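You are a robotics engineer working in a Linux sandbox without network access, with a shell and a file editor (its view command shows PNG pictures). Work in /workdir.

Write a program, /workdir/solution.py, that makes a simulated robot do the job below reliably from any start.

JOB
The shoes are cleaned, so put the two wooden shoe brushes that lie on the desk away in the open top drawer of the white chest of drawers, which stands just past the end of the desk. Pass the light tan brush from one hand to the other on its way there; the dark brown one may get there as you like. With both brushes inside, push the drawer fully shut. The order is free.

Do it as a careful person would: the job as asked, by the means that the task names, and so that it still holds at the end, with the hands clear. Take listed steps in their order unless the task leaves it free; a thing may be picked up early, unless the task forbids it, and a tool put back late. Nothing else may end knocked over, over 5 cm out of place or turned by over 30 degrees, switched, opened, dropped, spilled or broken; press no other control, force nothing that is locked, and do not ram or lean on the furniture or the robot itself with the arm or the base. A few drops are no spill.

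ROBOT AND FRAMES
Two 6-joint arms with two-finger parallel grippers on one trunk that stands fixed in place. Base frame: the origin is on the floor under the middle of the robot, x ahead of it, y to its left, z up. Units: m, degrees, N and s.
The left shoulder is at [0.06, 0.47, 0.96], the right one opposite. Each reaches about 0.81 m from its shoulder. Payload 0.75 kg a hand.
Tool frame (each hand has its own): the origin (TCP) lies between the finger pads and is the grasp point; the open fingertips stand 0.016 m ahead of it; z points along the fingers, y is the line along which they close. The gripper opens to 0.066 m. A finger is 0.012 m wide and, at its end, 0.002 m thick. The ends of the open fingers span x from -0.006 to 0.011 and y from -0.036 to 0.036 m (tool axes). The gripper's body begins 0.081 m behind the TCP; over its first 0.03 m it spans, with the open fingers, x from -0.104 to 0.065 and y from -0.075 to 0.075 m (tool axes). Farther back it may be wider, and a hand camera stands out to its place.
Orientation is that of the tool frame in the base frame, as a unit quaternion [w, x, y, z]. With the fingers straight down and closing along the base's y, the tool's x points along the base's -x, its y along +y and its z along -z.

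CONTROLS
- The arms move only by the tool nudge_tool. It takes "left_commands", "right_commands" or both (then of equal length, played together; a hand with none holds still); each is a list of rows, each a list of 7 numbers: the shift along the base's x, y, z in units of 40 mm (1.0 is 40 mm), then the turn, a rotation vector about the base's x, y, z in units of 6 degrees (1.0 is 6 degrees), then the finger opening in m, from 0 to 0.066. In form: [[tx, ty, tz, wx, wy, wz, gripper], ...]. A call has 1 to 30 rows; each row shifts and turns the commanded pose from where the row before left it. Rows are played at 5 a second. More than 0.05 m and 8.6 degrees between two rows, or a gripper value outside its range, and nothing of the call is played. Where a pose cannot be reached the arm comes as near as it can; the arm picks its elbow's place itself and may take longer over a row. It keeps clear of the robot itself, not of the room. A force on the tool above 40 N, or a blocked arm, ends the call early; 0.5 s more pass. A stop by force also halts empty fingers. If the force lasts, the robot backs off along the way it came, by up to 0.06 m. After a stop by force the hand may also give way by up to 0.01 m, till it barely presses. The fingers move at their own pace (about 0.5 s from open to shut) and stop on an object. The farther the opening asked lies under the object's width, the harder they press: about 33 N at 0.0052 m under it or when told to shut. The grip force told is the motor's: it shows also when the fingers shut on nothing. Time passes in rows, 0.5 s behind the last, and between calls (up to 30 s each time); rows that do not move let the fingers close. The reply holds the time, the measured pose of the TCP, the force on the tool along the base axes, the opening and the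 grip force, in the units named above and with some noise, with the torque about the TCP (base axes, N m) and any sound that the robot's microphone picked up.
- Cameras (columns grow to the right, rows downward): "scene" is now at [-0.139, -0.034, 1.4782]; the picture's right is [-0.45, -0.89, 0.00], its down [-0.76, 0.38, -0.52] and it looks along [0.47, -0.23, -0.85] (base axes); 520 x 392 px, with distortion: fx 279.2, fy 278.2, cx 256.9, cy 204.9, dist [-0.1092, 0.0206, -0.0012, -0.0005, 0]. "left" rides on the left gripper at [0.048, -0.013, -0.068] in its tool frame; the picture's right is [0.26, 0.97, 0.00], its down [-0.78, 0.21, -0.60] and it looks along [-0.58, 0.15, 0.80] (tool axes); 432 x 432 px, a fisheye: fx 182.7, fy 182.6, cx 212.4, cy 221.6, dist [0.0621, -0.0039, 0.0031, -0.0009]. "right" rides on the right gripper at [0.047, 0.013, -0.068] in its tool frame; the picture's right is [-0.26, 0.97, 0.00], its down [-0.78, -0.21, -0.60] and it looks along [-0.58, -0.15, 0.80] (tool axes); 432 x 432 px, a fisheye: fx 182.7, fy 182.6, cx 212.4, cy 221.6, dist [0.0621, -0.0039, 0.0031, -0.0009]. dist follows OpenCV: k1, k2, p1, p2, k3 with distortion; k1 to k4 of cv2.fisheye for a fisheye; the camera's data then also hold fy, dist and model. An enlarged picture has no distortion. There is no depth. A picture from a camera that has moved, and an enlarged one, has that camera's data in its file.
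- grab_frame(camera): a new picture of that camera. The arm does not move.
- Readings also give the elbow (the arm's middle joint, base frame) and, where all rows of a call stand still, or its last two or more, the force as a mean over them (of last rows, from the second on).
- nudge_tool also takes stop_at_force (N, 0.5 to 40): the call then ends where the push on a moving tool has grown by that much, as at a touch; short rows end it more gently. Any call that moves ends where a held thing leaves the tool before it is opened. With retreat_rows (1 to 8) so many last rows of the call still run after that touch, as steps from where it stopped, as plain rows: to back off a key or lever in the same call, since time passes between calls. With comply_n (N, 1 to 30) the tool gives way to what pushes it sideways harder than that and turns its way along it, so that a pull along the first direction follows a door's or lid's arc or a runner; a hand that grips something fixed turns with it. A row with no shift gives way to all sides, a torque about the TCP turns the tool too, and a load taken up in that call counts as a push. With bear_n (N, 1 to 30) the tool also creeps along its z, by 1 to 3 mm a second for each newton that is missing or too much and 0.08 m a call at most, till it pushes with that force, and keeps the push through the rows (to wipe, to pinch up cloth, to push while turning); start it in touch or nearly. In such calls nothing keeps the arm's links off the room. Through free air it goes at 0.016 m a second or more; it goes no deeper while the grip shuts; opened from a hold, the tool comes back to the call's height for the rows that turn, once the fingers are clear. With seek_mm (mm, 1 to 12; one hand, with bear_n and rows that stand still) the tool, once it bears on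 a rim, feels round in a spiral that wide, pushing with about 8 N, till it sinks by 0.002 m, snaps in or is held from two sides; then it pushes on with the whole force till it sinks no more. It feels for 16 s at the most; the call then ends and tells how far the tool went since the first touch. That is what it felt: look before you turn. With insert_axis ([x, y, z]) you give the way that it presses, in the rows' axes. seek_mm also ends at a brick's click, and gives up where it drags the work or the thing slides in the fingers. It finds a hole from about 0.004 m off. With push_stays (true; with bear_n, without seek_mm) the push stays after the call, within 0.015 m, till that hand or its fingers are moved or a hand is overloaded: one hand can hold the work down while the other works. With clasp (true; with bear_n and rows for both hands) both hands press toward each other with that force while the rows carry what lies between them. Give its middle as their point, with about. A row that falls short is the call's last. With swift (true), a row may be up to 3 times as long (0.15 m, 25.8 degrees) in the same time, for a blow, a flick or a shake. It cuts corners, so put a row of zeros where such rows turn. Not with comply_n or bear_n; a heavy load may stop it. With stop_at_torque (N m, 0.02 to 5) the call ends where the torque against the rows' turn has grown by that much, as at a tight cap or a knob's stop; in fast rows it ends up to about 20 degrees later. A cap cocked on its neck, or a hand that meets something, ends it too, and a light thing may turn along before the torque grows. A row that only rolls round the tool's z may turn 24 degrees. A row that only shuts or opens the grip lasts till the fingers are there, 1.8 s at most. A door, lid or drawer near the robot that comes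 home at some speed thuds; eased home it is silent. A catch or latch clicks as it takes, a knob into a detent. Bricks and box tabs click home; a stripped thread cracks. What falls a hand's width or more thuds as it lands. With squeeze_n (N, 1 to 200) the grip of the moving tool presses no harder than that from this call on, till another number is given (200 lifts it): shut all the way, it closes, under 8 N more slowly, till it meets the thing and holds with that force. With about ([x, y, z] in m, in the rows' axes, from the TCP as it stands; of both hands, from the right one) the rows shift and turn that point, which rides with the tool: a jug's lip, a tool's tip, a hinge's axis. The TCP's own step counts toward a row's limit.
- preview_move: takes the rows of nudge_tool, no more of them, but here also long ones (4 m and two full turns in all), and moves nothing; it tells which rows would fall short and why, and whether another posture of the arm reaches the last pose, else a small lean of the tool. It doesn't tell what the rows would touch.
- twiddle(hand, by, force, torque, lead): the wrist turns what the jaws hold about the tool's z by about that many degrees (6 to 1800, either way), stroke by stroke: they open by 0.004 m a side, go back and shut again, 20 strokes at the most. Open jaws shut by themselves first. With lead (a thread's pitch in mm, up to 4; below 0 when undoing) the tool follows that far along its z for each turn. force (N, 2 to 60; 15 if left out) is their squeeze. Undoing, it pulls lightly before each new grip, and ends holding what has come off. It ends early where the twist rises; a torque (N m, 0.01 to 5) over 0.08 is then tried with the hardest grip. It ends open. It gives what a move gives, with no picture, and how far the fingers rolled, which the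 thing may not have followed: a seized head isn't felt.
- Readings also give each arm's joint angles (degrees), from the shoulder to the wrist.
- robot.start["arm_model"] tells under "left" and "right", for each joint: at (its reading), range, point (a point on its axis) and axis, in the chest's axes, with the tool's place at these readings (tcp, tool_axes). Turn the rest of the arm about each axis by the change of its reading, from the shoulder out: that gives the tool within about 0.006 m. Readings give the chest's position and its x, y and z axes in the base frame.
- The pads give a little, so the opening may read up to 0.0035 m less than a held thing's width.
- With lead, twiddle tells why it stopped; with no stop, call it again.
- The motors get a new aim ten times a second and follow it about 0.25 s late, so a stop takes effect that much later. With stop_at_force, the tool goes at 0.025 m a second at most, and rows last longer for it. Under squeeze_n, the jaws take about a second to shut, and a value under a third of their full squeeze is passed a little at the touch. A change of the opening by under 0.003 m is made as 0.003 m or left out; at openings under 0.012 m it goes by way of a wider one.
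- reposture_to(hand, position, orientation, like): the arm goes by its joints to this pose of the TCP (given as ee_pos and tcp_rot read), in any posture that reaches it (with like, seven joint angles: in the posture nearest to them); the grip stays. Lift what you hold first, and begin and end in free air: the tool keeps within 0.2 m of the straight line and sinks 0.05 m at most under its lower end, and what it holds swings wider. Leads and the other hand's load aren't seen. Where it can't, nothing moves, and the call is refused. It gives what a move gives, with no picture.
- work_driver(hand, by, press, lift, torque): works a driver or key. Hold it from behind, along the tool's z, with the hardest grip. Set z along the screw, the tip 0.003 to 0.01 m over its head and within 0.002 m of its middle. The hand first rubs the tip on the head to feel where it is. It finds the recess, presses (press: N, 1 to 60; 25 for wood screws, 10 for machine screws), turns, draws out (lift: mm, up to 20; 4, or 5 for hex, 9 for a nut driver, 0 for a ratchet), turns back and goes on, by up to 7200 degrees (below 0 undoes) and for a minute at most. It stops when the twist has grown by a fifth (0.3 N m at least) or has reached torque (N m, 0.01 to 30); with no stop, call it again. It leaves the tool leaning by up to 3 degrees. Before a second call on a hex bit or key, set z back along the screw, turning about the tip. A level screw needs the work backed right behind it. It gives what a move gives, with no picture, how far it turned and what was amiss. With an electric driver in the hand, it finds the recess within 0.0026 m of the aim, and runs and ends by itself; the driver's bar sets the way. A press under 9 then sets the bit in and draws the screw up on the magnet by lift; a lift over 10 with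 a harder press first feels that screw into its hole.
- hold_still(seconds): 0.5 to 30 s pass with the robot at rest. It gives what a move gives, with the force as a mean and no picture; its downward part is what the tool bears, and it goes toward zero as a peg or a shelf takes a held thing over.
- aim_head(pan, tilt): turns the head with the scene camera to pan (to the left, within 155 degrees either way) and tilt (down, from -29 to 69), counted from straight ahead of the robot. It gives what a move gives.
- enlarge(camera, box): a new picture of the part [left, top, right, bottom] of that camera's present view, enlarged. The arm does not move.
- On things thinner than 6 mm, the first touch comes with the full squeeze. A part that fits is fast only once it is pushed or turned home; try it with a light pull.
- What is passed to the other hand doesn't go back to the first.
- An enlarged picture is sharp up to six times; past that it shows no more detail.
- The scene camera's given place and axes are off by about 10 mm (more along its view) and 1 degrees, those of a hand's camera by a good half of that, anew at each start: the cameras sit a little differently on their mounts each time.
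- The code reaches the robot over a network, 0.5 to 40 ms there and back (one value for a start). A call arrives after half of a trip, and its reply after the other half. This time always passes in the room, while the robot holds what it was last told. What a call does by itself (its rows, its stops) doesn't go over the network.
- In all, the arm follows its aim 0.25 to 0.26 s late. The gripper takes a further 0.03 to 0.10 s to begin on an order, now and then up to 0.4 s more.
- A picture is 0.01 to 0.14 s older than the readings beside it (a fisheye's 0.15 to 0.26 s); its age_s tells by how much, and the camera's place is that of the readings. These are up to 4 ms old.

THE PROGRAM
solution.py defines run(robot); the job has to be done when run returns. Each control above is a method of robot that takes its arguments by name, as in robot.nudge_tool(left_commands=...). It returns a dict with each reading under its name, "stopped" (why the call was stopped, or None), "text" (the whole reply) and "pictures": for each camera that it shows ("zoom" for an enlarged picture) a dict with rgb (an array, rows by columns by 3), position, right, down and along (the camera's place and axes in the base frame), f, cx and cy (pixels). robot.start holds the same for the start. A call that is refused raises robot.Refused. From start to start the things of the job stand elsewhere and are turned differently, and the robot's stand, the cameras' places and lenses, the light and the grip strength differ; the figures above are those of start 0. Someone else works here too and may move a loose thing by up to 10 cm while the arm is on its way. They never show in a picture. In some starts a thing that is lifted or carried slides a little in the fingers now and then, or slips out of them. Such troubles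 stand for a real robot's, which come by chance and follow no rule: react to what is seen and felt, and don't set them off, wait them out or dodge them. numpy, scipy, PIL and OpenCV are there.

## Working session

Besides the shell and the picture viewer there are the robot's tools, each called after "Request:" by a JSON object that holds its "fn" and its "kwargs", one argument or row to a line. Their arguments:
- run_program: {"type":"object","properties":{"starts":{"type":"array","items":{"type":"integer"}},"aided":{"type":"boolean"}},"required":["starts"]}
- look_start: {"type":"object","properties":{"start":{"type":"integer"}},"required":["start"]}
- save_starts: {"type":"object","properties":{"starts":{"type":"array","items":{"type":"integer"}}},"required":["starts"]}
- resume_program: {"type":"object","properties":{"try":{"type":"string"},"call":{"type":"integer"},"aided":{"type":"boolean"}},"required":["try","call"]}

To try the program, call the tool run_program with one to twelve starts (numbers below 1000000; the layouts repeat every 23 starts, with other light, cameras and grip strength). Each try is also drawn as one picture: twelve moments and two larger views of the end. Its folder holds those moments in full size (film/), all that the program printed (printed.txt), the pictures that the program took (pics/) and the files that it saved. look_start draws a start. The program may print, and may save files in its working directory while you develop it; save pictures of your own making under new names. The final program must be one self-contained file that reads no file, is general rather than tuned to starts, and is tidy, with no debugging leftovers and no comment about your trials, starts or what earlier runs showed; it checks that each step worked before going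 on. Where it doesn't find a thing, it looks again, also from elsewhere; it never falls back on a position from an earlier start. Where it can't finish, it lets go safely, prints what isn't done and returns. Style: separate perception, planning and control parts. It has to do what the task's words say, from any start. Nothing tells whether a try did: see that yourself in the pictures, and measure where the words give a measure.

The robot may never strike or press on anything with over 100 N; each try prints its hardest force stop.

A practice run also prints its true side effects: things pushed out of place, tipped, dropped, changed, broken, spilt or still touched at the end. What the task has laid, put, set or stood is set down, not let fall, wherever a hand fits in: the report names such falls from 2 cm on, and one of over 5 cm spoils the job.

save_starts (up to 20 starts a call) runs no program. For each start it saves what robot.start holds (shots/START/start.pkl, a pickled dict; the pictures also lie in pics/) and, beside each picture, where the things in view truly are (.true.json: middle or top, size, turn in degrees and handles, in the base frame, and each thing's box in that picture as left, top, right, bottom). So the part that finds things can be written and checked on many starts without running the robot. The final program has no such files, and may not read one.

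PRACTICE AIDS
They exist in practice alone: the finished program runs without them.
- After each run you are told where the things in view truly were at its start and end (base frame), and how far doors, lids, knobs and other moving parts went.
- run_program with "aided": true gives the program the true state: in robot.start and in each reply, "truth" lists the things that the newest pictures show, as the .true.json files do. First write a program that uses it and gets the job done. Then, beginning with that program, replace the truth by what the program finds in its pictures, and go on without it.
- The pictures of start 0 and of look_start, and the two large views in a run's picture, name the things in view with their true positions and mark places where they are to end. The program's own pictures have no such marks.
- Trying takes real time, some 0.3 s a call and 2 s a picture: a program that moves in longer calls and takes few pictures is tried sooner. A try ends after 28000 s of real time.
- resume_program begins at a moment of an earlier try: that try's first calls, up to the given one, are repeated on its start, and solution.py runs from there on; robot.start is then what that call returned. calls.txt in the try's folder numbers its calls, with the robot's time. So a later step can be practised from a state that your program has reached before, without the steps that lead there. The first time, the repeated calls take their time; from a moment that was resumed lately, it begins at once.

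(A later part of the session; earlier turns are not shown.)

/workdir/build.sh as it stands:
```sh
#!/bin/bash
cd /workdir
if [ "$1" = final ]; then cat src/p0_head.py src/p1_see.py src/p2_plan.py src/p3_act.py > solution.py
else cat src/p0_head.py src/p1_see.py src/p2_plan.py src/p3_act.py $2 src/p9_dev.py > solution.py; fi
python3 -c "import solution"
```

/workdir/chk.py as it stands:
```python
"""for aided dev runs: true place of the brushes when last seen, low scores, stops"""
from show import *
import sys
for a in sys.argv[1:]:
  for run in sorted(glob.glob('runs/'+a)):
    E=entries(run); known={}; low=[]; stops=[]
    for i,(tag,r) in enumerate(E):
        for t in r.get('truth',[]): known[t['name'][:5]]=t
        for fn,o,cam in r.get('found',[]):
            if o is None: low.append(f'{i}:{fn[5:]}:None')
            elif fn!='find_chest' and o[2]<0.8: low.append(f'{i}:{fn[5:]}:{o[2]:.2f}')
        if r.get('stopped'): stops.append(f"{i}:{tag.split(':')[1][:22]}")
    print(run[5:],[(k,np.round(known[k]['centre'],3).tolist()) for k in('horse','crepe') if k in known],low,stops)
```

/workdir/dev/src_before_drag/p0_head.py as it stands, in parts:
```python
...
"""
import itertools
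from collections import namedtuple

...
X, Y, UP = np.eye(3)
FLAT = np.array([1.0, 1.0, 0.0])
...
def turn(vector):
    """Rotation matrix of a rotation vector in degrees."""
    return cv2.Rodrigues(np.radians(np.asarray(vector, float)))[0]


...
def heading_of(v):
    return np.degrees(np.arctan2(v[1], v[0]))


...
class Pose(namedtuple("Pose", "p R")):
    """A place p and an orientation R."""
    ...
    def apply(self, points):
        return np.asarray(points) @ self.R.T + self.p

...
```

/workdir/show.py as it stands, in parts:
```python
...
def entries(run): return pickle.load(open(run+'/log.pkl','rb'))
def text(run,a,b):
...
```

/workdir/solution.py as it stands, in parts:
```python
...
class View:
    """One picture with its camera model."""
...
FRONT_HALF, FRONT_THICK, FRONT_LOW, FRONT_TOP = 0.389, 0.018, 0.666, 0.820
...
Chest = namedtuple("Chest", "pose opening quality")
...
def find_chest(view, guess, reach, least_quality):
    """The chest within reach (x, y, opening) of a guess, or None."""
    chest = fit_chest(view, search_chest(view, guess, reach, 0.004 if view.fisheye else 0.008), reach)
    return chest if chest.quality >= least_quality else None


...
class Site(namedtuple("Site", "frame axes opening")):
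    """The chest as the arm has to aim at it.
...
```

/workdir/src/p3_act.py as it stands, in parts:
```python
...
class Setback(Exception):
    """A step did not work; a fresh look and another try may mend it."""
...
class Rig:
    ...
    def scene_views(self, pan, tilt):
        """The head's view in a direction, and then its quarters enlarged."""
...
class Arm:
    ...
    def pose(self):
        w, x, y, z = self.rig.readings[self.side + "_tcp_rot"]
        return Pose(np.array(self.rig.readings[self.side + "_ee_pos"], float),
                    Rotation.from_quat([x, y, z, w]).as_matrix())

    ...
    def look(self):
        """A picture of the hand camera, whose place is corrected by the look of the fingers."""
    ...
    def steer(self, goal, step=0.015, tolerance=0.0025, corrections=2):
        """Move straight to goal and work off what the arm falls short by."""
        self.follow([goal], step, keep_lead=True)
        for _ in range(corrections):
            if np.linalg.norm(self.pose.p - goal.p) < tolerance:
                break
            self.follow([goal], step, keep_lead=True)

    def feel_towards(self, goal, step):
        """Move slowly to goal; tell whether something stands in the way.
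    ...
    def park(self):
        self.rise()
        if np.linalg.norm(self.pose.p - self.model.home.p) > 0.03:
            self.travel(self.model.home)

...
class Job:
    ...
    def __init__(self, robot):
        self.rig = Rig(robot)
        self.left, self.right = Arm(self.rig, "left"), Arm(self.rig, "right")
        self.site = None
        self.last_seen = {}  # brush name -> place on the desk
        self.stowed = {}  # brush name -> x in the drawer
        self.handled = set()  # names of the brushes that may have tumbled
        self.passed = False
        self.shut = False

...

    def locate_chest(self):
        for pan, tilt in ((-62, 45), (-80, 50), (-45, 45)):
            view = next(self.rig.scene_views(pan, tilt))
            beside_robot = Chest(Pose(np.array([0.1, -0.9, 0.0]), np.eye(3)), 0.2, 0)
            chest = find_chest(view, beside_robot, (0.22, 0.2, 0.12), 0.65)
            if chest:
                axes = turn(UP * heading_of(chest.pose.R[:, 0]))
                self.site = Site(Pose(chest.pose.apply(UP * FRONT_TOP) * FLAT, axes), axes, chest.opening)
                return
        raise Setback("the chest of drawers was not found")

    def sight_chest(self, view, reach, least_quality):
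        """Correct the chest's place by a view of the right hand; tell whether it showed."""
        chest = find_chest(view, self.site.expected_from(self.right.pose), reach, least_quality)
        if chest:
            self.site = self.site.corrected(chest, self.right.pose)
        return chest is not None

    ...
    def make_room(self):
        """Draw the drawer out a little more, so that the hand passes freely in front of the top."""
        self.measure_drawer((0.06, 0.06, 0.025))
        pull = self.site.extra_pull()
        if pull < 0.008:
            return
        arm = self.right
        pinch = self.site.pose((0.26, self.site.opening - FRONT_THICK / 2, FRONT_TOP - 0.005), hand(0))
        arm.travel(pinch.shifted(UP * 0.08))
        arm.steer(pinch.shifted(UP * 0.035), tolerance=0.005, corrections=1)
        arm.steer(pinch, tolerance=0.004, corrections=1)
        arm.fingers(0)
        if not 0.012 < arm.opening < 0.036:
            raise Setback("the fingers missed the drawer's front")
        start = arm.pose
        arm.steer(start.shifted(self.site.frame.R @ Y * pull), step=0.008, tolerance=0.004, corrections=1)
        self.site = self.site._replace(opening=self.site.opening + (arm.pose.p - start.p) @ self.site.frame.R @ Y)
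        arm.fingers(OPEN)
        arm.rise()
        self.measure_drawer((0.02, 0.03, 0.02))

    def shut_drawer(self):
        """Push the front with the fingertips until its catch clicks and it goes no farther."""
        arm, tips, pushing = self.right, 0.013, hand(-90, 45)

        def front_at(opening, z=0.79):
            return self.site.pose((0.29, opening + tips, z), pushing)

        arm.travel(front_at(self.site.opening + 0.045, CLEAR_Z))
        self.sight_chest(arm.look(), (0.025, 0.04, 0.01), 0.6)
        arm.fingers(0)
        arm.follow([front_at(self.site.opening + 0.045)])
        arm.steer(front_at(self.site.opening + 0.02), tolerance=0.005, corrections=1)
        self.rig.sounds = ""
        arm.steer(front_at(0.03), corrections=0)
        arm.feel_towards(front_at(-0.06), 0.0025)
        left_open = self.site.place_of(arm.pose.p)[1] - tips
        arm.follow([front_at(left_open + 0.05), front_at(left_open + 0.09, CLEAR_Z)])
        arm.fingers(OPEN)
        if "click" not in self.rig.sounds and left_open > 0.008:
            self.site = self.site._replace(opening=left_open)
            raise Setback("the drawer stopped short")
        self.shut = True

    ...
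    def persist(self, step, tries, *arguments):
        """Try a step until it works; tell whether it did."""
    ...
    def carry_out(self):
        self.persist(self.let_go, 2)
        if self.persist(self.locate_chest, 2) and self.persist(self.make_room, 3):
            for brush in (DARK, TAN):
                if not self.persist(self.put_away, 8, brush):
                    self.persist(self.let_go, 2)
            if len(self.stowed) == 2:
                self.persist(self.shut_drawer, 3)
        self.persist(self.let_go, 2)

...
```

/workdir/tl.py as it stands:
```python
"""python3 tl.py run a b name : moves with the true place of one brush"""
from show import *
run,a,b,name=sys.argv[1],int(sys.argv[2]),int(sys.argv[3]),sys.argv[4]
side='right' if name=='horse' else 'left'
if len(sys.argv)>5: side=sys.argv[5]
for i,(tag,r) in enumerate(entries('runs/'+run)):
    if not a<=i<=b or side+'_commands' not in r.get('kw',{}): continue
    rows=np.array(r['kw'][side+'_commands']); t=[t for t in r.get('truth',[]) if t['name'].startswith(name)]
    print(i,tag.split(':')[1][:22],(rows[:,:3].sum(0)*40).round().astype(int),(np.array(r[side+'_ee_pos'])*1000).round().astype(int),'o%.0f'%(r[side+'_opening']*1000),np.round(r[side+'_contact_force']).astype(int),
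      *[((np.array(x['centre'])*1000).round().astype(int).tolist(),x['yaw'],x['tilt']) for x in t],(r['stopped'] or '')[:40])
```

View /workdir/v/a.png

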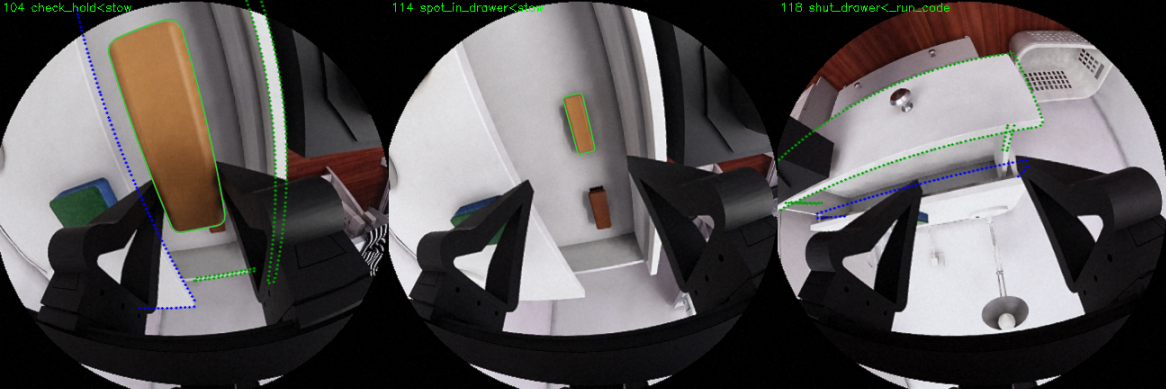

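```bash
cd /workdir && python3 - <<'E'
p='src/p3_act.py'; s=open(p).read()
old=s[s.index("    def locate_chest(self):"):s.index("    def sight_chest(")]
new='''    def locate_chest(self):
        """Find the chest with the head, which turns to another side as long as the match is poor."""
        self.right.park()
        beside_robot, matches = Pose(np.array([0.1, -0.9, 0.0]), np.eye(3)), []
        for pan, tilt in itertools.islice(self.aims_at_chest, 3):
            view = next(self.rig.scene_views(pan, tilt))
            for opening in (0.12, 0.2, 0.28):
                matches.append(find_chest(view, Chest(beside_robot, opening, 0), (0.22, 0.2, 0.045), 0.65))
            chest = max(filter(None, matches), key=lambda match: match.quality, default=None)
            if chest and chest.quality > 0.8:
                break
        if not chest:
            raise Setback("the chest of drawers was not found")
        axes = turn(UP * heading_of(chest.pose.R[:, 0]))
        self.site = Site(Pose(chest.pose.apply(UP * FRONT_TOP) * FLAT, axes), axes, chest.opening)

'''
s=s.replace(old,new)
s=s.replace('''        self.site = None
''','''        self.site = None
        self.aims_at_chest = itertools.cycle(((-62, 45), (-80, 50), (-45, 45)))  # the head's pan and tilt
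''')
s=s.replace('''        """Draw the drawer out a little more, so that the hand passes freely in front of the top."""
''','''        """Find the drawer and draw it out a little more, so that the hand passes freely in front of the top."""
        self.locate_chest()
''')
s=s.replace("if self.persist(self.locate_chest, 2) and self.persist(self.make_room, 3):","if self.persist(self.make_room, 5):")
s=s.replace("self.sight_chest(arm.look(), (0.025, 0.04, 0.01), 0.6)","self.sight_chest(arm.look(), (0.025, 0.04, 0.01), 0.83)")
s=s.replace('''        arm.steer(front_at(0.03), corrections=0)
        arm.feel_towards(front_at(-0.06), 0.0025)
''','''        with contextlib.suppress(Blocked):
            arm.steer(front_at(0.045), corrections=0)
            arm.feel_towards(front_at(-0.06), 0.0025)
''')
open(p,'w').write(s)
p='src/p0_head.py'; s=open(p).read()
s=s.replace("import itertools\n","import contextlib\nimport itertools\n")
open(p,'w').write(s)
E
./build.sh && cat > lc.py <<'E'
import pickle,glob,json,sys
from multiprocessing import Pool
from show import *
from solution import *
def one(run):
    for t,r in entries(run):
        if 'locate_chest' in t and r.get('found'):
            v=View(r['pictures']['scene']); P=Pose(np.array([0.1,-0.9,0.0]),np.eye(3))
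            ms=[find_chest(v,Chest(P,o,0),(0.22,0.2,0.045),0.5) for o in (0.12,0.2,0.28)]
            b=max(filter(None,ms),key=lambda m:m.quality)
            others=[m.quality for m in ms if m and abs(m.opening-0.2)>0.02]
            return round(float(b.opening),2),round(float(b.quality),2),round(float(max(others,default=0)),2)
if __name__=='__main__':
    R=[x for x in Pool(4).map(one,sorted(glob.glob('runs/01[34]*')+glob.glob('runs/020*')+glob.glob('runs/027*'))) if x]
    print(len(R),{r[0] for r in R},sorted(R,key=lambda r:r[1]-r[2])[:8])
E
timeout 200 python3 lc.py
```

```text
38 {0.2} [(0.2, 0.9, 0.8), (0.2, 0.81, 0.7), (0.2, 0.89, 0.77), (0.2, 0.9, 0.76), (0.2, 0.97, 0.83), (0.2, 0.84, 0.69), (0.2, 0.92, 0.77), (0.2, 0.99, 0.83)]
```

Request:
{"fn": "run_program", "kwargs": {
  "starts": [173,162,200,201,202,205,206,207,209,210,212,213],
  "aided": true
}}

```text
start 173: the program ran to its end; ended at 266 s after 181 calls; force stops 1, the hardest at 40 N; side effects: none; picture: runs/028_start173/film.png
truly, at the start (base frame, m): horsehair buffing brush middle [0.735, -0.35, 0.768], turned -102.0 degrees; top chest drawer inside top [0.11, -0.851, 0.692], turned 180.0 degrees; top chest drawer middle [0.11, -0.791, 0.723], slid to 0.2 (shut 0.0, open 0.343)
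truly, at the end (base frame, m): crepe suede brush middle [0.102, -0.961, 0.708], turned 178.0 degrees; top chest drawer middle [0.11, -0.991, 0.723], slid to -0.0 (shut 0.0, open 0.343)
truly, parts that move: top chest drawer slides from 0 (shut) to 343 (open) mm: 200 at the start, -0 to 232 on the way, -0 at the end; desk lamp switch slides from 0 (shut) to 2 (open) mm: -0 at the start, -0 to -0 on the way, -0 at the end; second chest drawer slides from 0 (shut) to 343 (open) mm: 0 at the start, 0 to 0 on the way, 0 at the end; lint roller drum turns from 0 (shut) to 360 (open) degrees: 0 at the start, 0 to 0 on the way, 0 at the end; third chest drawer slides from 0 (shut) to 343 (open) mm: 0 at the start, 0 to 0 on the way, 0 at the end
Setback: stopped in row 1 (right hand): the force on the tool passed its limit at 40 N (the readings are from after the stop); the commanded pose is now the measured one
Both brushes are in the drawer and it is shut.

start 162: the program ran to its end; ended at 253 s after 172 calls; force stops 2, the hardest at 40 N; side effects: none; picture: runs/028_start162/film.png
truly, at the start (base frame, m): horsehair buffing brush middle [0.691, -0.339, 0.768], turned 134.0 degrees; top chest drawer inside top [0.11, -0.851, 0.692], turned 180.0 degrees; crepe suede brush middle [0.587, 0.586, 0.766], turned -68.0 degrees; top chest drawer middle [0.11, -0.791, 0.723], slid to 0.2 (shut 0.0, open 0.343)
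truly, at the end (base frame, m): crepe suede brush middle [0.108, -0.956, 0.708], turned -2.0 degrees; top chest drawer middle [0.11, -0.991, 0.723], slid to -0.0 (shut 0.0, open 0.343)
truly, parts that move: top chest drawer slides from 0 (shut) to 343 (open) mm: 200 at the start, 0 to 232.7 on the way, -0 at the end; desk lamp switch slides from 0 (shut) to 2 (open) mm: -0 at the start, -0 to -0 on the way, -0 at the end; lint roller drum turns from 0 (shut) to 360 (open) degrees: 0 at the start, 0 to 0 on the way, 0 at the end; second chest drawer slides from 0 (shut) to 343 (open) mm: 0 at the start, 0 to 0 on the way, 0 at the end; third chest drawer slides from 0 (shut) to 343 (open) mm: 0 at the start, 0 to 0 on the way, 0 at the end
Setback: stopped in row 1 (right hand): the force on the tool passed its limit at 40 N (the readings are from after the stop); the commanded pose is now the measured one
Setback: stopped in row 1 (right hand): the force on the tool passed its limit at 40 N (the readings are from after the stop); the commanded pose is now the measured one
Both brushes are in the drawer and it is shut.

start 200: the program ran to its end; ended at 207 s after 129 calls; force stops 0; side effects: none; picture: runs/028_start200/film.png
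truly, at the start (base frame, m): horsehair buffing brush middle [0.579, -0.345, 0.768], turned 7.0 degrees; top chest drawer inside top [0.06, -0.851, 0.692], turned 180.0 degrees; top chest drawer middle [0.06, -0.791, 0.723], slid to 0.2 (shut 0.0, open 0.343); lint roller middle [0.618, 0.183, 0.776], turned 0.0 degrees
truly, at the end (base frame, m): crepe suede brush middle [0.104, -0.957, 0.708], turned 1.0 degrees; top chest drawer middle [0.06, -0.991, 0.723], slid to -0.0 (shut 0.0, open 0.343)
truly, parts that move: top chest drawer slides from 0 (shut) to 343 (open) mm: 200 at the start, -0 to 229.5 on the way, -0 at the end; desk lamp switch slides from 0 (shut) to 2 (open) mm: -0 at the start, -0 to -0 on the way, -0 at the end; second chest drawer slides from 0 (shut) to 343 (open) mm: 0 at the start, 0 to 0 on the way, 0 at the end; lint roller drum turns from 0 (shut) to 360 (open) degrees: 0 at the start, 0 to 0 on the way, 0 at the end; third chest drawer slides from 0 (shut) to 343 (open) mm: 0 at the start, 0 to 0 on the way, 0 at the end
Both brushes are in the drawer and it is shut.

start 201: the program ran to its end; ended at 196 s after 126 calls; force stops 0; side effects: none; picture: runs/028_start201/film.png
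truly, at the start (base frame, m): horsehair buffing brush middle [0.614, -0.351, 0.768], turned -70.0 degrees; top chest drawer inside top [0.06, -0.851, 0.692], turned 180.0 degrees; crepe suede brush middle [0.698, 0.391, 0.766], turned -51.0 degrees; top chest drawer middle [0.06, -0.791, 0.723], slid to 0.2 (shut 0.0, open 0.343); lint roller middle [0.618, 0.183, 0.776], turned 0.0 degrees
truly, at the end (base frame, m): crepe suede brush middle [0.104, -0.962, 0.708], turned -1.0 degrees; top chest drawer middle [0.06, -0.991, 0.723], slid to -0.0 (shut 0.0, open 0.343)
truly, parts that move: top chest drawer slides from 0 (shut) to 343 (open) mm: 200 at the start, -0 to 231.2 on the way, -0 at the end; desk lamp switch slides from 0 (shut) to 2 (open) mm: -0 at the start, -0 to -0 on the way, -0 at the end; lint roller drum turns from 0 (shut) to 360 (open) degrees: 0 at the start, 0 to 0 on the way, 0 at the end; second chest drawer slides from 0 (shut) to 343 (open) mm: 0 at the start, 0 to 0 on the way, 0 at the end
Both brushes are in the drawer and it is shut.

start 202: the program ran to its end; ended at 220 s after 146 calls; force stops 0; side effects: none; picture: runs/028_start202/film.png
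truly, at the start (base frame, m): horsehair buffing brush middle [0.613, -0.31, 0.768], turned 46.0 degrees; top chest drawer inside top [0.06, -0.851, 0.692], turned 180.0 degrees; crepe suede brush middle [0.617, 0.418, 0.766], turned 77.0 degrees; top chest drawer middle [0.06, -0.791, 0.723], slid to 0.2 (shut 0.0, open 0.343); lint roller middle [0.618, 0.183, 0.776], turned 0.0 degrees; high-necked striped top middle [0.671, -0.07, 0.765], its own corners (two of the hem, then the upper outer ends) [[0.855, -0.221, 0.752], [0.578, -0.2, 0.756], [0.73, -0.25, 0.759], [0.607, -0.249, 0.757]], the middle of its top edge [0.669, -0.225, 0.76], 33% lying open
truly, at the end (base frame, m): crepe suede brush middle [0.104, -0.96, 0.708], turned 180.0 degrees; top chest drawer middle [0.06, -0.991, 0.723], slid to -0.0 (shut 0.0, open 0.343)
truly, parts that move: top chest drawer slides from 0 (shut) to 343 (open) mm: 200 at the start, -0 to 229.4 on the way, -0 at the end; desk lamp switch slides from 0 (shut) to 2 (open) mm: -0 at the start, -0 to -0 on the way, -0 at the end; second chest drawer slides from 0 (shut) to 343 (open) mm: 0 at the start, 0 to 0 on the way, 0 at the end; lint roller drum turns from 0 (shut) to 360 (open) degrees: 0 at the start, 0 to 0 on the way, 0 at the end
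Setback: stopped in row 10 (left hand): the held thing left the tool; the commanded pose is now the measured one
Both brushes are in the drawer and it is shut.

start 205: the program ran to its end; ended at 204 s after 135 calls; force stops 0; side effects: none; picture: runs/028_start205/film.png
truly, at the start (base frame, m): horsehair buffing brush middle [0.638, -0.352, 0.768], turned 57.0 degrees; top chest drawer inside top [0.06, -0.851, 0.692], turned 180.0 degrees; crepe suede brush middle [0.538, 0.594, 0.766], turned 90.0 degrees; top chest drawer middle [0.06, -0.791, 0.723], slid to 0.2 (shut 0.0, open 0.343); lint roller middle [0.618, 0.183, 0.776], turned 0.0 degrees
truly, at the end (base frame, m): crepe suede brush middle [0.103, -0.958, 0.708], turned 0.0 degrees; top chest drawer middle [0.06, -0.991, 0.723], slid to -0.0 (shut 0.0, open 0.343)
truly, parts that move: top chest drawer slides from 0 (shut) to 343 (open) mm: 200 at the start, -0 to 229.9 on the way, -0 at the end; desk lamp switch slides from 0 (shut) to 2 (open) mm: -0 at the start, -0 to -0 on the way, -0 at the end; second chest drawer slides from 0 (shut) to 343 (open) mm: 0 at the start, 0 to 0 on the way, 0 at the end; lint roller drum turns from 0 (shut) to 360 (open) degrees: 0 at the start, 0 to 0 on the way, 0 at the end
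Both brushes are in the drawer and it is shut.

start 206: the program ran to its end; ended at 203 s after 128 calls; force stops 0; side effects: none; picture: runs/028_start206/film.png
truly, at the start (base frame, m): horsehair buffing brush middle [0.702, -0.351, 0.768], turned 11.0 degrees; top chest drawer inside top [0.06, -0.851, 0.692], turned 180.0 degrees; crepe suede brush middle [0.656, 0.504, 0.766], turned -46.0 degrees; top chest drawer middle [0.06, -0.791, 0.723], slid to 0.2 (shut 0.0, open 0.343); lint roller middle [0.618, 0.183, 0.776], turned 0.0 degrees
truly, at the end (base frame, m): crepe suede brush middle [0.105, -0.958, 0.708], turned -1.0 degrees; top chest drawer middle [0.06, -0.991, 0.723], slid to -0.0 (shut 0.0, open 0.343)
truly, parts that move: top chest drawer slides from 0 (shut) to 343 (open) mm: 200 at the start, -0 to 229.6 on the way, -0 at the end; desk lamp switch slides from 0 (shut) to 2 (open) mm: -0 at the start, -0 to -0 on the way, -0 at the end; spray bottle trigger turns from 0 (shut) to 20 (open) degrees: -0 at the start, -0 to -0 on the way, -0 at the end; second chest drawer slides from 0 (shut) to 343 (open) mm: 0 at the start, 0 to 0 on the way, 0 at the end; lint roller drum turns from 0 (shut) to 360 (open) degrees: 0 at the start, 0 to 0 on the way, 0 at the end
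Both brushes are in the drawer and it is shut.

start 207: the program ran to its end; ended at 201 s after 133 calls; force stops 0; side effects: none; picture: runs/028_start207/film.png
truly, at the start (base frame, m): horsehair buffing brush middle [0.626, -0.36, 0.768], turned -144.0 degrees; top chest drawer inside top [0.06, -0.851, 0.692], turned 180.0 degrees; top chest drawer middle [0.06, -0.791, 0.723], slid to 0.2 (shut 0.0, open 0.343); lint roller middle [0.618, 0.183, 0.776], turned 0.0 degrees
truly, at the end (base frame, m): crepe suede brush middle [0.105, -0.966, 0.708], turned 179.0 degrees; top chest drawer middle [0.06, -0.991, 0.723], slid to -0.0 (shut 0.0, open 0.343)
truly, parts that move: top chest drawer slides from 0 (shut) to 343 (open) mm: 200 at the start, -0 to 232.4 on the way, -0 at the end; desk lamp switch slides from 0 (shut) to 2 (open) mm: -0 at the start, -0 to -0 on the way, -0 at the end; second chest drawer slides from 0 (shut) to 343 (open) mm: 0 at the start, 0 to 0 on the way, 0 at the end; lint roller drum turns from 0 (shut) to 360 (open) degrees: 0 at the start, 0 to 0 on the way, 0 at the end
Both brushes are in the drawer and it is shut.

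start 209: the program ran to its end; ended at 201 s after 125 calls; force stops 0; side effects: none; picture: runs/028_start209/film.png
truly, at the start (base frame, m): horsehair buffing brush middle [0.49, -0.375, 0.768], turned -77.0 degrees; top chest drawer inside top [0.01, -0.901, 0.692], turned 180.0 degrees; crepe suede brush middle [0.659, 0.386, 0.766], turned -61.0 degrees; top chest drawer middle [0.01, -0.841, 0.723], slid to 0.2 (shut 0.0, open 0.343); lint roller middle [0.568, 0.133, 0.776], turned 0.0 degrees; high-necked striped top middle [0.621, -0.12, 0.765], its own corners (two of the hem, then the upper outer ends) [[0.805, -0.271, 0.752], [0.528, -0.25, 0.756], [0.68, -0.3, 0.759], [0.557, -0.299, 0.757]], the middle of its top edge [0.619, -0.275, 0.76], 33% lying open; lint roller drum middle [0.625, 0.133, 0.776], turned to 0.0 degrees (shut 0.0, open 360.0)
truly, at the end (base frame, m): crepe suede brush middle [0.045, -1.013, 0.708], turned -1.0 degrees; top chest drawer middle [0.01, -1.041, 0.723], slid to -0.0 (shut 0.0, open 0.343)
truly, parts that move: top chest drawer slides from 0 (shut) to 343 (open) mm: 200 at the start, -0 to 228.5 on the way, -0 at the end; lint roller drum turns from 0 (shut) to 360 (open) degrees: 0 at the start, 0 to 0 on the way, 0 at the end; desk lamp switch slides from 0 (shut) to 2 (open) mm: -0 at the start, -0 to -0 on the way, -0 at the end; second chest drawer slides from 0 (shut) to 343 (open) mm: 0 at the start, 0 to 0 on the way, 0 at the end; third chest drawer slides from 0 (shut) to 343 (open) mm: 0 at the start, 0 to 0 on the way, 0 at the end
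Both brushes are in the drawer and it is shut.

start 210: the program ran to its end; ended at 198 s after 130 calls; force stops 0; side effects: none; picture: runs/028_start210/film.png
truly, at the start (base frame, m): horsehair buffing brush middle [0.62, -0.309, 0.768], turned 143.0 degrees; top chest drawer inside top [0.06, -0.851, 0.692], turned 180.0 degrees; crepe suede brush middle [0.596, 0.445, 0.766], turned -144.0 degrees; top chest drawer middle [0.06, -0.791, 0.723], slid to 0.2 (shut 0.0, open 0.343); lint roller middle [0.618, 0.183, 0.776], turned 0.0 degrees
truly, at the end (base frame, m): crepe suede brush middle [0.105, -0.962, 0.708], turned 178.0 degrees; top chest drawer middle [0.06, -0.991, 0.723], slid to -0.0 (shut 0.0, open 0.343)
truly, parts that move: top chest drawer slides from 0 (shut) to 343 (open) mm: 200 at the start, -0 to 232.1 on the way, -0 at the end; desk lamp switch slides from 0 (shut) to 2 (open) mm: -0 at the start, -0 to -0 on the way, -0 at the end; lint roller drum turns from 0 (shut) to 360 (open) degrees: 0 at the start, 0 to 0 on the way, 0 at the end; second chest drawer slides from 0 (shut) to 343 (open) mm: 0 at the start, 0 to 0 on the way, 0 at the end; third chest drawer slides from 0 (shut) to 343 (open) mm: 0 at the start, 0 to 0 on the way, 0 at the end
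Both brushes are in the drawer and it is shut.

start 212: the program ran to its end; ended at 211 s after 139 calls; force stops 0; side effects: none; picture: runs/028_start212/film.png
truly, at the start (base frame, m): horsehair buffing brush middle [0.638, -0.338, 0.768], turned 94.0 degrees; top chest drawer inside top [0.06, -0.851, 0.692], turned 180.0 degrees; crepe suede brush middle [0.696, 0.476, 0.766], turned 145.0 degrees; top chest drawer middle [0.06, -0.791, 0.723], slid to 0.2 (shut 0.0, open 0.343); lint roller middle [0.618, 0.183, 0.776], turned 0.0 degrees
truly, at the end (base frame, m): crepe suede brush middle [0.107, -0.966, 0.708], turned 180.0 degrees; top chest drawer middle [0.06, -0.991, 0.723], slid to -0.0 (shut 0.0, open 0.343)
truly, parts that move: top chest drawer slides from 0 (shut) to 343 (open) mm: 200 at the start, -0 to 232.5 on the way, -0 at the end; desk lamp switch slides from 0 (shut) to 2 (open) mm: -0 at the start, -0 to -0 on the way, -0 at the end; second chest drawer slides from 0 (shut) to 343 (open) mm: 0 at the start, 0 to 0 on the way, 0 at the end; lint roller drum turns from 0 (shut) to 360 (open) degrees: 0 at the start, 0 to 0 on the way, 0 at the end; third chest drawer slides from 0 (shut) to 343 (open) mm: 0 at the start, 0 to 0 on the way, 0 at the end
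Both brushes are in the drawer and it is shut.

start 213: the program ran to its end; ended at 197 s after 126 calls; force stops 0; side effects: none; picture: runs/028_start213/film.png
truly, at the start (base frame, m): horsehair buffing brush middle [0.566, -0.424, 0.768], turned -4.0 degrees; top chest drawer inside top [0.01, -0.901, 0.692], turned 180.0 degrees; crepe suede brush middle [0.587, 0.513, 0.766], turned 139.0 degrees; top chest drawer middle [0.01, -0.841, 0.723], slid to 0.2 (shut 0.0, open 0.343); lint roller middle [0.568, 0.133, 0.776], turned 0.0 degrees; high-necked striped top middle [0.621, -0.12, 0.765], its own corners (two of the hem, then the upper outer ends) [[0.805, -0.271, 0.752], [0.528, -0.25, 0.756], [0.68, -0.3, 0.759], [0.557, -0.299, 0.757]], the middle of its top edge [0.619, -0.275, 0.76], 33% lying open; lint roller drum middle [0.625, 0.133, 0.776], turned to 0.0 degrees (shut 0.0, open 360.0)
truly, at the end (base frame, m): crepe suede brush middle [0.061, -1.014, 0.708], turned -180.0 degrees; top chest drawer middle [0.01, -1.041, 0.723], slid to -0.0 (shut 0.0, open 0.343)
truly, parts that move: top chest drawer slides from 0 (shut) to 343 (open) mm: 200 at the start, -0 to 229.1 on the way, -0 at the end; lint roller drum turns from 0 (shut) to 360 (open) degrees: 0 at the start, 0 to 0 on the way, 0 at the end; desk lamp switch slides from 0 (shut) to 2 (open) mm: -0 at the start, -0 to -0 on the way, -0 at the end; second chest drawer slides from 0 (shut) to 343 (open) mm: 0 at the start, 0 to 0 on the way, 0 at the end; third chest drawer slides from 0 (shut) to 343 (open) mm: 0 at the start, 0 to 0 on the way, 0 at the end
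Both brushes are in the drawer and it is shut.
```

```bash
cd /workdir; python3 chk.py '028*' | cut -c1-200; for r in 173 162; do python3 - $r <<'E'
import sys; from show import *
run='runs/028_start'+sys.argv[1]
for i,(t,r) in enumerate(entries(run)):
    if r.get('stopped') and '40 N' in r['stopped']: text(run,i-7,i); print()
E
done | cut -c1-165; python3 tl.py 028_start162 100 175 crepe right | grep -n "stow\|lay\|shut\|feel" | cut -c1-120 | tail -18
```

```text
028_start162 [('horse', [0.313, -0.962, 0.709]), ('crepe', [0.108, -0.956, 0.708])] ['88:held:0.74', '159:chest:None'] ['42:fingers<pick', '62:fingers<pick', '165:feel_towards<shut_draw', '166:feel_to
028_start173 [('horse', [0.315, -0.97, 0.709]), ('crepe', [0.102, -0.961, 0.708])] ['95:held:0.79', '128:held:0.80'] ['45:steer<straddle<pick', '174:feel_towards<shut_draw', '175:feel_towards<shut_dra
028_start200 [('horse', [0.262, -0.965, 0.709]), ('crepe', [0.104, -0.957, 0.708])] [] ['122:feel_towards<shut_draw', '123:feel_towards<shut_draw']
028_start201 [('horse', [0.259, -0.962, 0.709]), ('crepe', [0.104, -0.962, 0.708])] [] ['119:feel_towards<shut_draw', '120:feel_towards<shut_draw']
028_start202 [('horse', [0.269, -0.962, 0.709]), ('crepe', [0.104, -0.96, 0.708])] [] ['78:rise<pick', '139:feel_towards<shut_draw', '140:feel_towards<shut_draw']
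028_start205 [('horse', [0.267, -0.959, 0.709]), ('crepe', [0.103, -0.958, 0.708])] ['84:held:0.69', '123:chest:None'] ['128:feel_towards<shut_draw', '129:feel_towards<shut_draw']
028_start206 [('horse', [0.271, -0.958, 0.709]), ('crepe', [0.105, -0.958, 0.708])] [] ['121:feel_towards<shut_draw', '122:feel_towards<shut_draw']
028_start207 [('horse', [0.267, -0.966, 0.709]), ('crepe', [0.105, -0.966, 0.708])] ['7:chest:None'] ['126:feel_towards<shut_draw', '127:feel_towards<shut_draw']
028_start209 [('horse', [0.208, -1.018, 0.709]), ('crepe', [0.045, -1.013, 0.708])] ['113:chest:None'] ['118:feel_towards<shut_draw', '119:feel_towards<shut_draw']
028_start210 [('horse', [0.266, -0.965, 0.709]), ('crepe', [0.105, -0.962, 0.708])] [] ['123:feel_towards<shut_draw', '124:feel_towards<shut_draw']
028_start212 [('horse', [0.267, -0.963, 0.709]), ('crepe', [0.107, -0.966, 0.708])] ['88:held:0.78'] ['132:feel_towards<shut_draw', '133:feel_towards<shut_draw']
028_start213 [('horse', [0.219, -1.014, 0.709]), ('crepe', [0.061, -1.014, 0.708])] [] ['119:feel_towards<shut_draw', '120:feel_towards<shut_draw']
38 look<look_again<straddle find_lying dark r0 [736 -338 759] h-96 pitch2 s0.90 T[735 -350 768] -102
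39 steer<straddle<pick r n1 d[8 4 5] p[725 -370 821] o65.5 g0 F[-25 0 4] q[50 27 45 -96]
40 steer<straddle<pick r n1 d[-4 -1 -11] p[723 -370 815] o65.5 g0 F[-7 0 4] q[50 27 45 -97]
41 steer<straddle<pick r n1 d[-1 -1 -5] p[721 -371 809] o65.5 g0 F[-4 0 4] q[50 27 45 -96]
43 look<look_again<straddle find_lying dark r0 [736 -340 758] h-98 pitch3 s0.92 T[735 -350 768] -102
44 steer<straddle<pick r n4 d[7 -3 -37] p[726 -376 777] o66.0 g1 F[-18 -1 8] q[48 27 43 -96]
45 steer<straddle<pick r n1 d[2 1 -6] p[730 -376 777] o65.8 g0 F[7 0 1] q[47 27 43 -95] STOP stopped in row 1 (right hand): the force on the to

36 look<look_again<straddle find_lying dark r0 [693 -348 764] h-47 pitch0 s0.96 T[691 -339 768] 134
37 steer<straddle<pick r n4 d[0 2 -38] p[672 -329 772] o66.1 g0 F[-28 -10 9] q[47 -25 59 78]
38 steer<straddle<pick r n1 d[1 2 -3] p[672 -328 772] o66.1 g0 F[-24 -9 13] q[47 -25 59 78]
39 steer<straddle<pick r n1 d[0 2 -3] p[675 -327 772] o66.1 g0 F[-29 -12 15] q[46 -25 59 78]
41 look<straddle<pick find_near dark r0 [695 -346 765] h-46 pitch1 s0.84 T[691 -339 768] 134
42 fingers<pick r n2 d[0 0 0] p[675 -323 772] o58.5 g0 F[-4 -1 0] q[46 -25 58 78] STOP stopped in row 1 (right hand): the force on the to

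56 look<look_again<straddle find_lying dark r0 [694 -349 764] h-48 pitch1 s0.96 T[692 -339 768] 133
57 steer<straddle<pick r n4 d[2 1 -37] p[672 -327 774] o65.7 g0 F[-12 -4 5] q[46 -24 59 79]
58 steer<straddle<pick r n1 d[1 0 -5] p[674 -326 772] o66.1 g1 F[-30 -10 10] q[45 -25 60 79]
59 steer<straddle<pick r n1 d[0 0 -3] p[676 -326 772] o66.1 g1 F[-28 -9 13] q[45 -25 60 79]
61 look<straddle<pick find_near dark r0 [696 -346 765] h-47 pitch0 s0.92 T[692 -339 768] 133
62 fingers<pick r n2 d[0 0 0] p[676 -326 771] o55.5 g0 F[-13 -5 -1] q[44 -25 60 79] STOP stopped in row 1 (right hand): the force on the to

11:146 steer<lay_down<stow [0 0 6] [ 144 -723  953] o33 [  3 -11  -4] ([107, -735, 944], -1.0, 1) 
12:147 lay_down<stow [   5   -1 -127] [ 151 -724  837] o33 [ 0 -3  7] ([114, -735, 827], -2.0, 1) 
13:148 feel_towards<lay_down< [  0   0 -86] [ 150 -722  751] o33 [ 2 -2  6] ([112, -733, 741], -2.0, 1) 
14:149 steer<lay_down<stow [ -5  -2 -22] [ 146 -724  730] o33 [ 2 -2  6] ([108, -735, 720], -1.0, 1) 
15:150 lay_down<stow [ -1   0 -12] [ 144 -724  717] o33 [ 1  4 19] ([108, -734, 708], -2.0, 1) 
16:151 fingers<release<lay_do [0 0 0] [ 143 -722  714] o66 [2 0 8] ([108, -734, 708], -2.0, 0) 
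17:152 rise<lay_down<stow [  4   3 251] [ 146 -717  954] o66 [ 0  0 -8] ([108, -734, 708], -2.0, 0) 
19:156 travel<shut_drawer [171  55 -18] [ 286 -668  945] o66 [-12   5  -2] ([108, -734, 708], -2.0, 0) 
20:157 travel<shut_drawer [114 130  -2] [ 400 -540  942] o66 [-12  -4  -1] ([108, -734, 708], -2.0, 0) 
21:160 fingers<shut_drawer [0 0 0] [ 401 -540  943] o0 [-10  -1   0] ([108, -734, 708], -2.0, 0) 
22:161 shut_drawer<_run_code [   0    0 -140] [ 402 -539  807] o0 [2 0 5] ([108, -734, 708], -2.0, 0) 
23:162 steer<shut_drawer [ -2 -26 -17] [ 402 -563  788] o0 [0 1 5] ([108, -734, 708], -2.0, 0) 
24:163 steer<shut_drawer [   4 -200    2] [ 401 -757  786] o0 [-12   9   6] ([108, -876, 708], -2.0, 0) 
25:164 feel_towards<shut_draw [  6 -73  11] [ 409 -834  798] o0 [-10   9   6] ([108, -956, 708], -2.0, 0) 
26:165 feel_towards<shut_draw [  3 -29   4] [ 411 -834  797] o0 [-2  0  0] ([108, -956, 708], -2.0, 0) stopped in row 5 
27:166 feel_towards<shut_draw [ -2 -34  -7] [ 411 -834  797] o0 [ 2 -2  0] ([108, -956, 708], -2.0, 0) stopped in row 5 
28:167 shut_drawer<_run_code [ -6  90 133] [ 404 -745  921] o0 [-1 -1 -9] ([108, -956, 708], -2.0, 0) 
29:168 fingers<shut_drawer [0 0 0] [ 405 -745  924] o66 [ 2 -3 -8] ([108, -956, 708], -2.0, 0) 
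```

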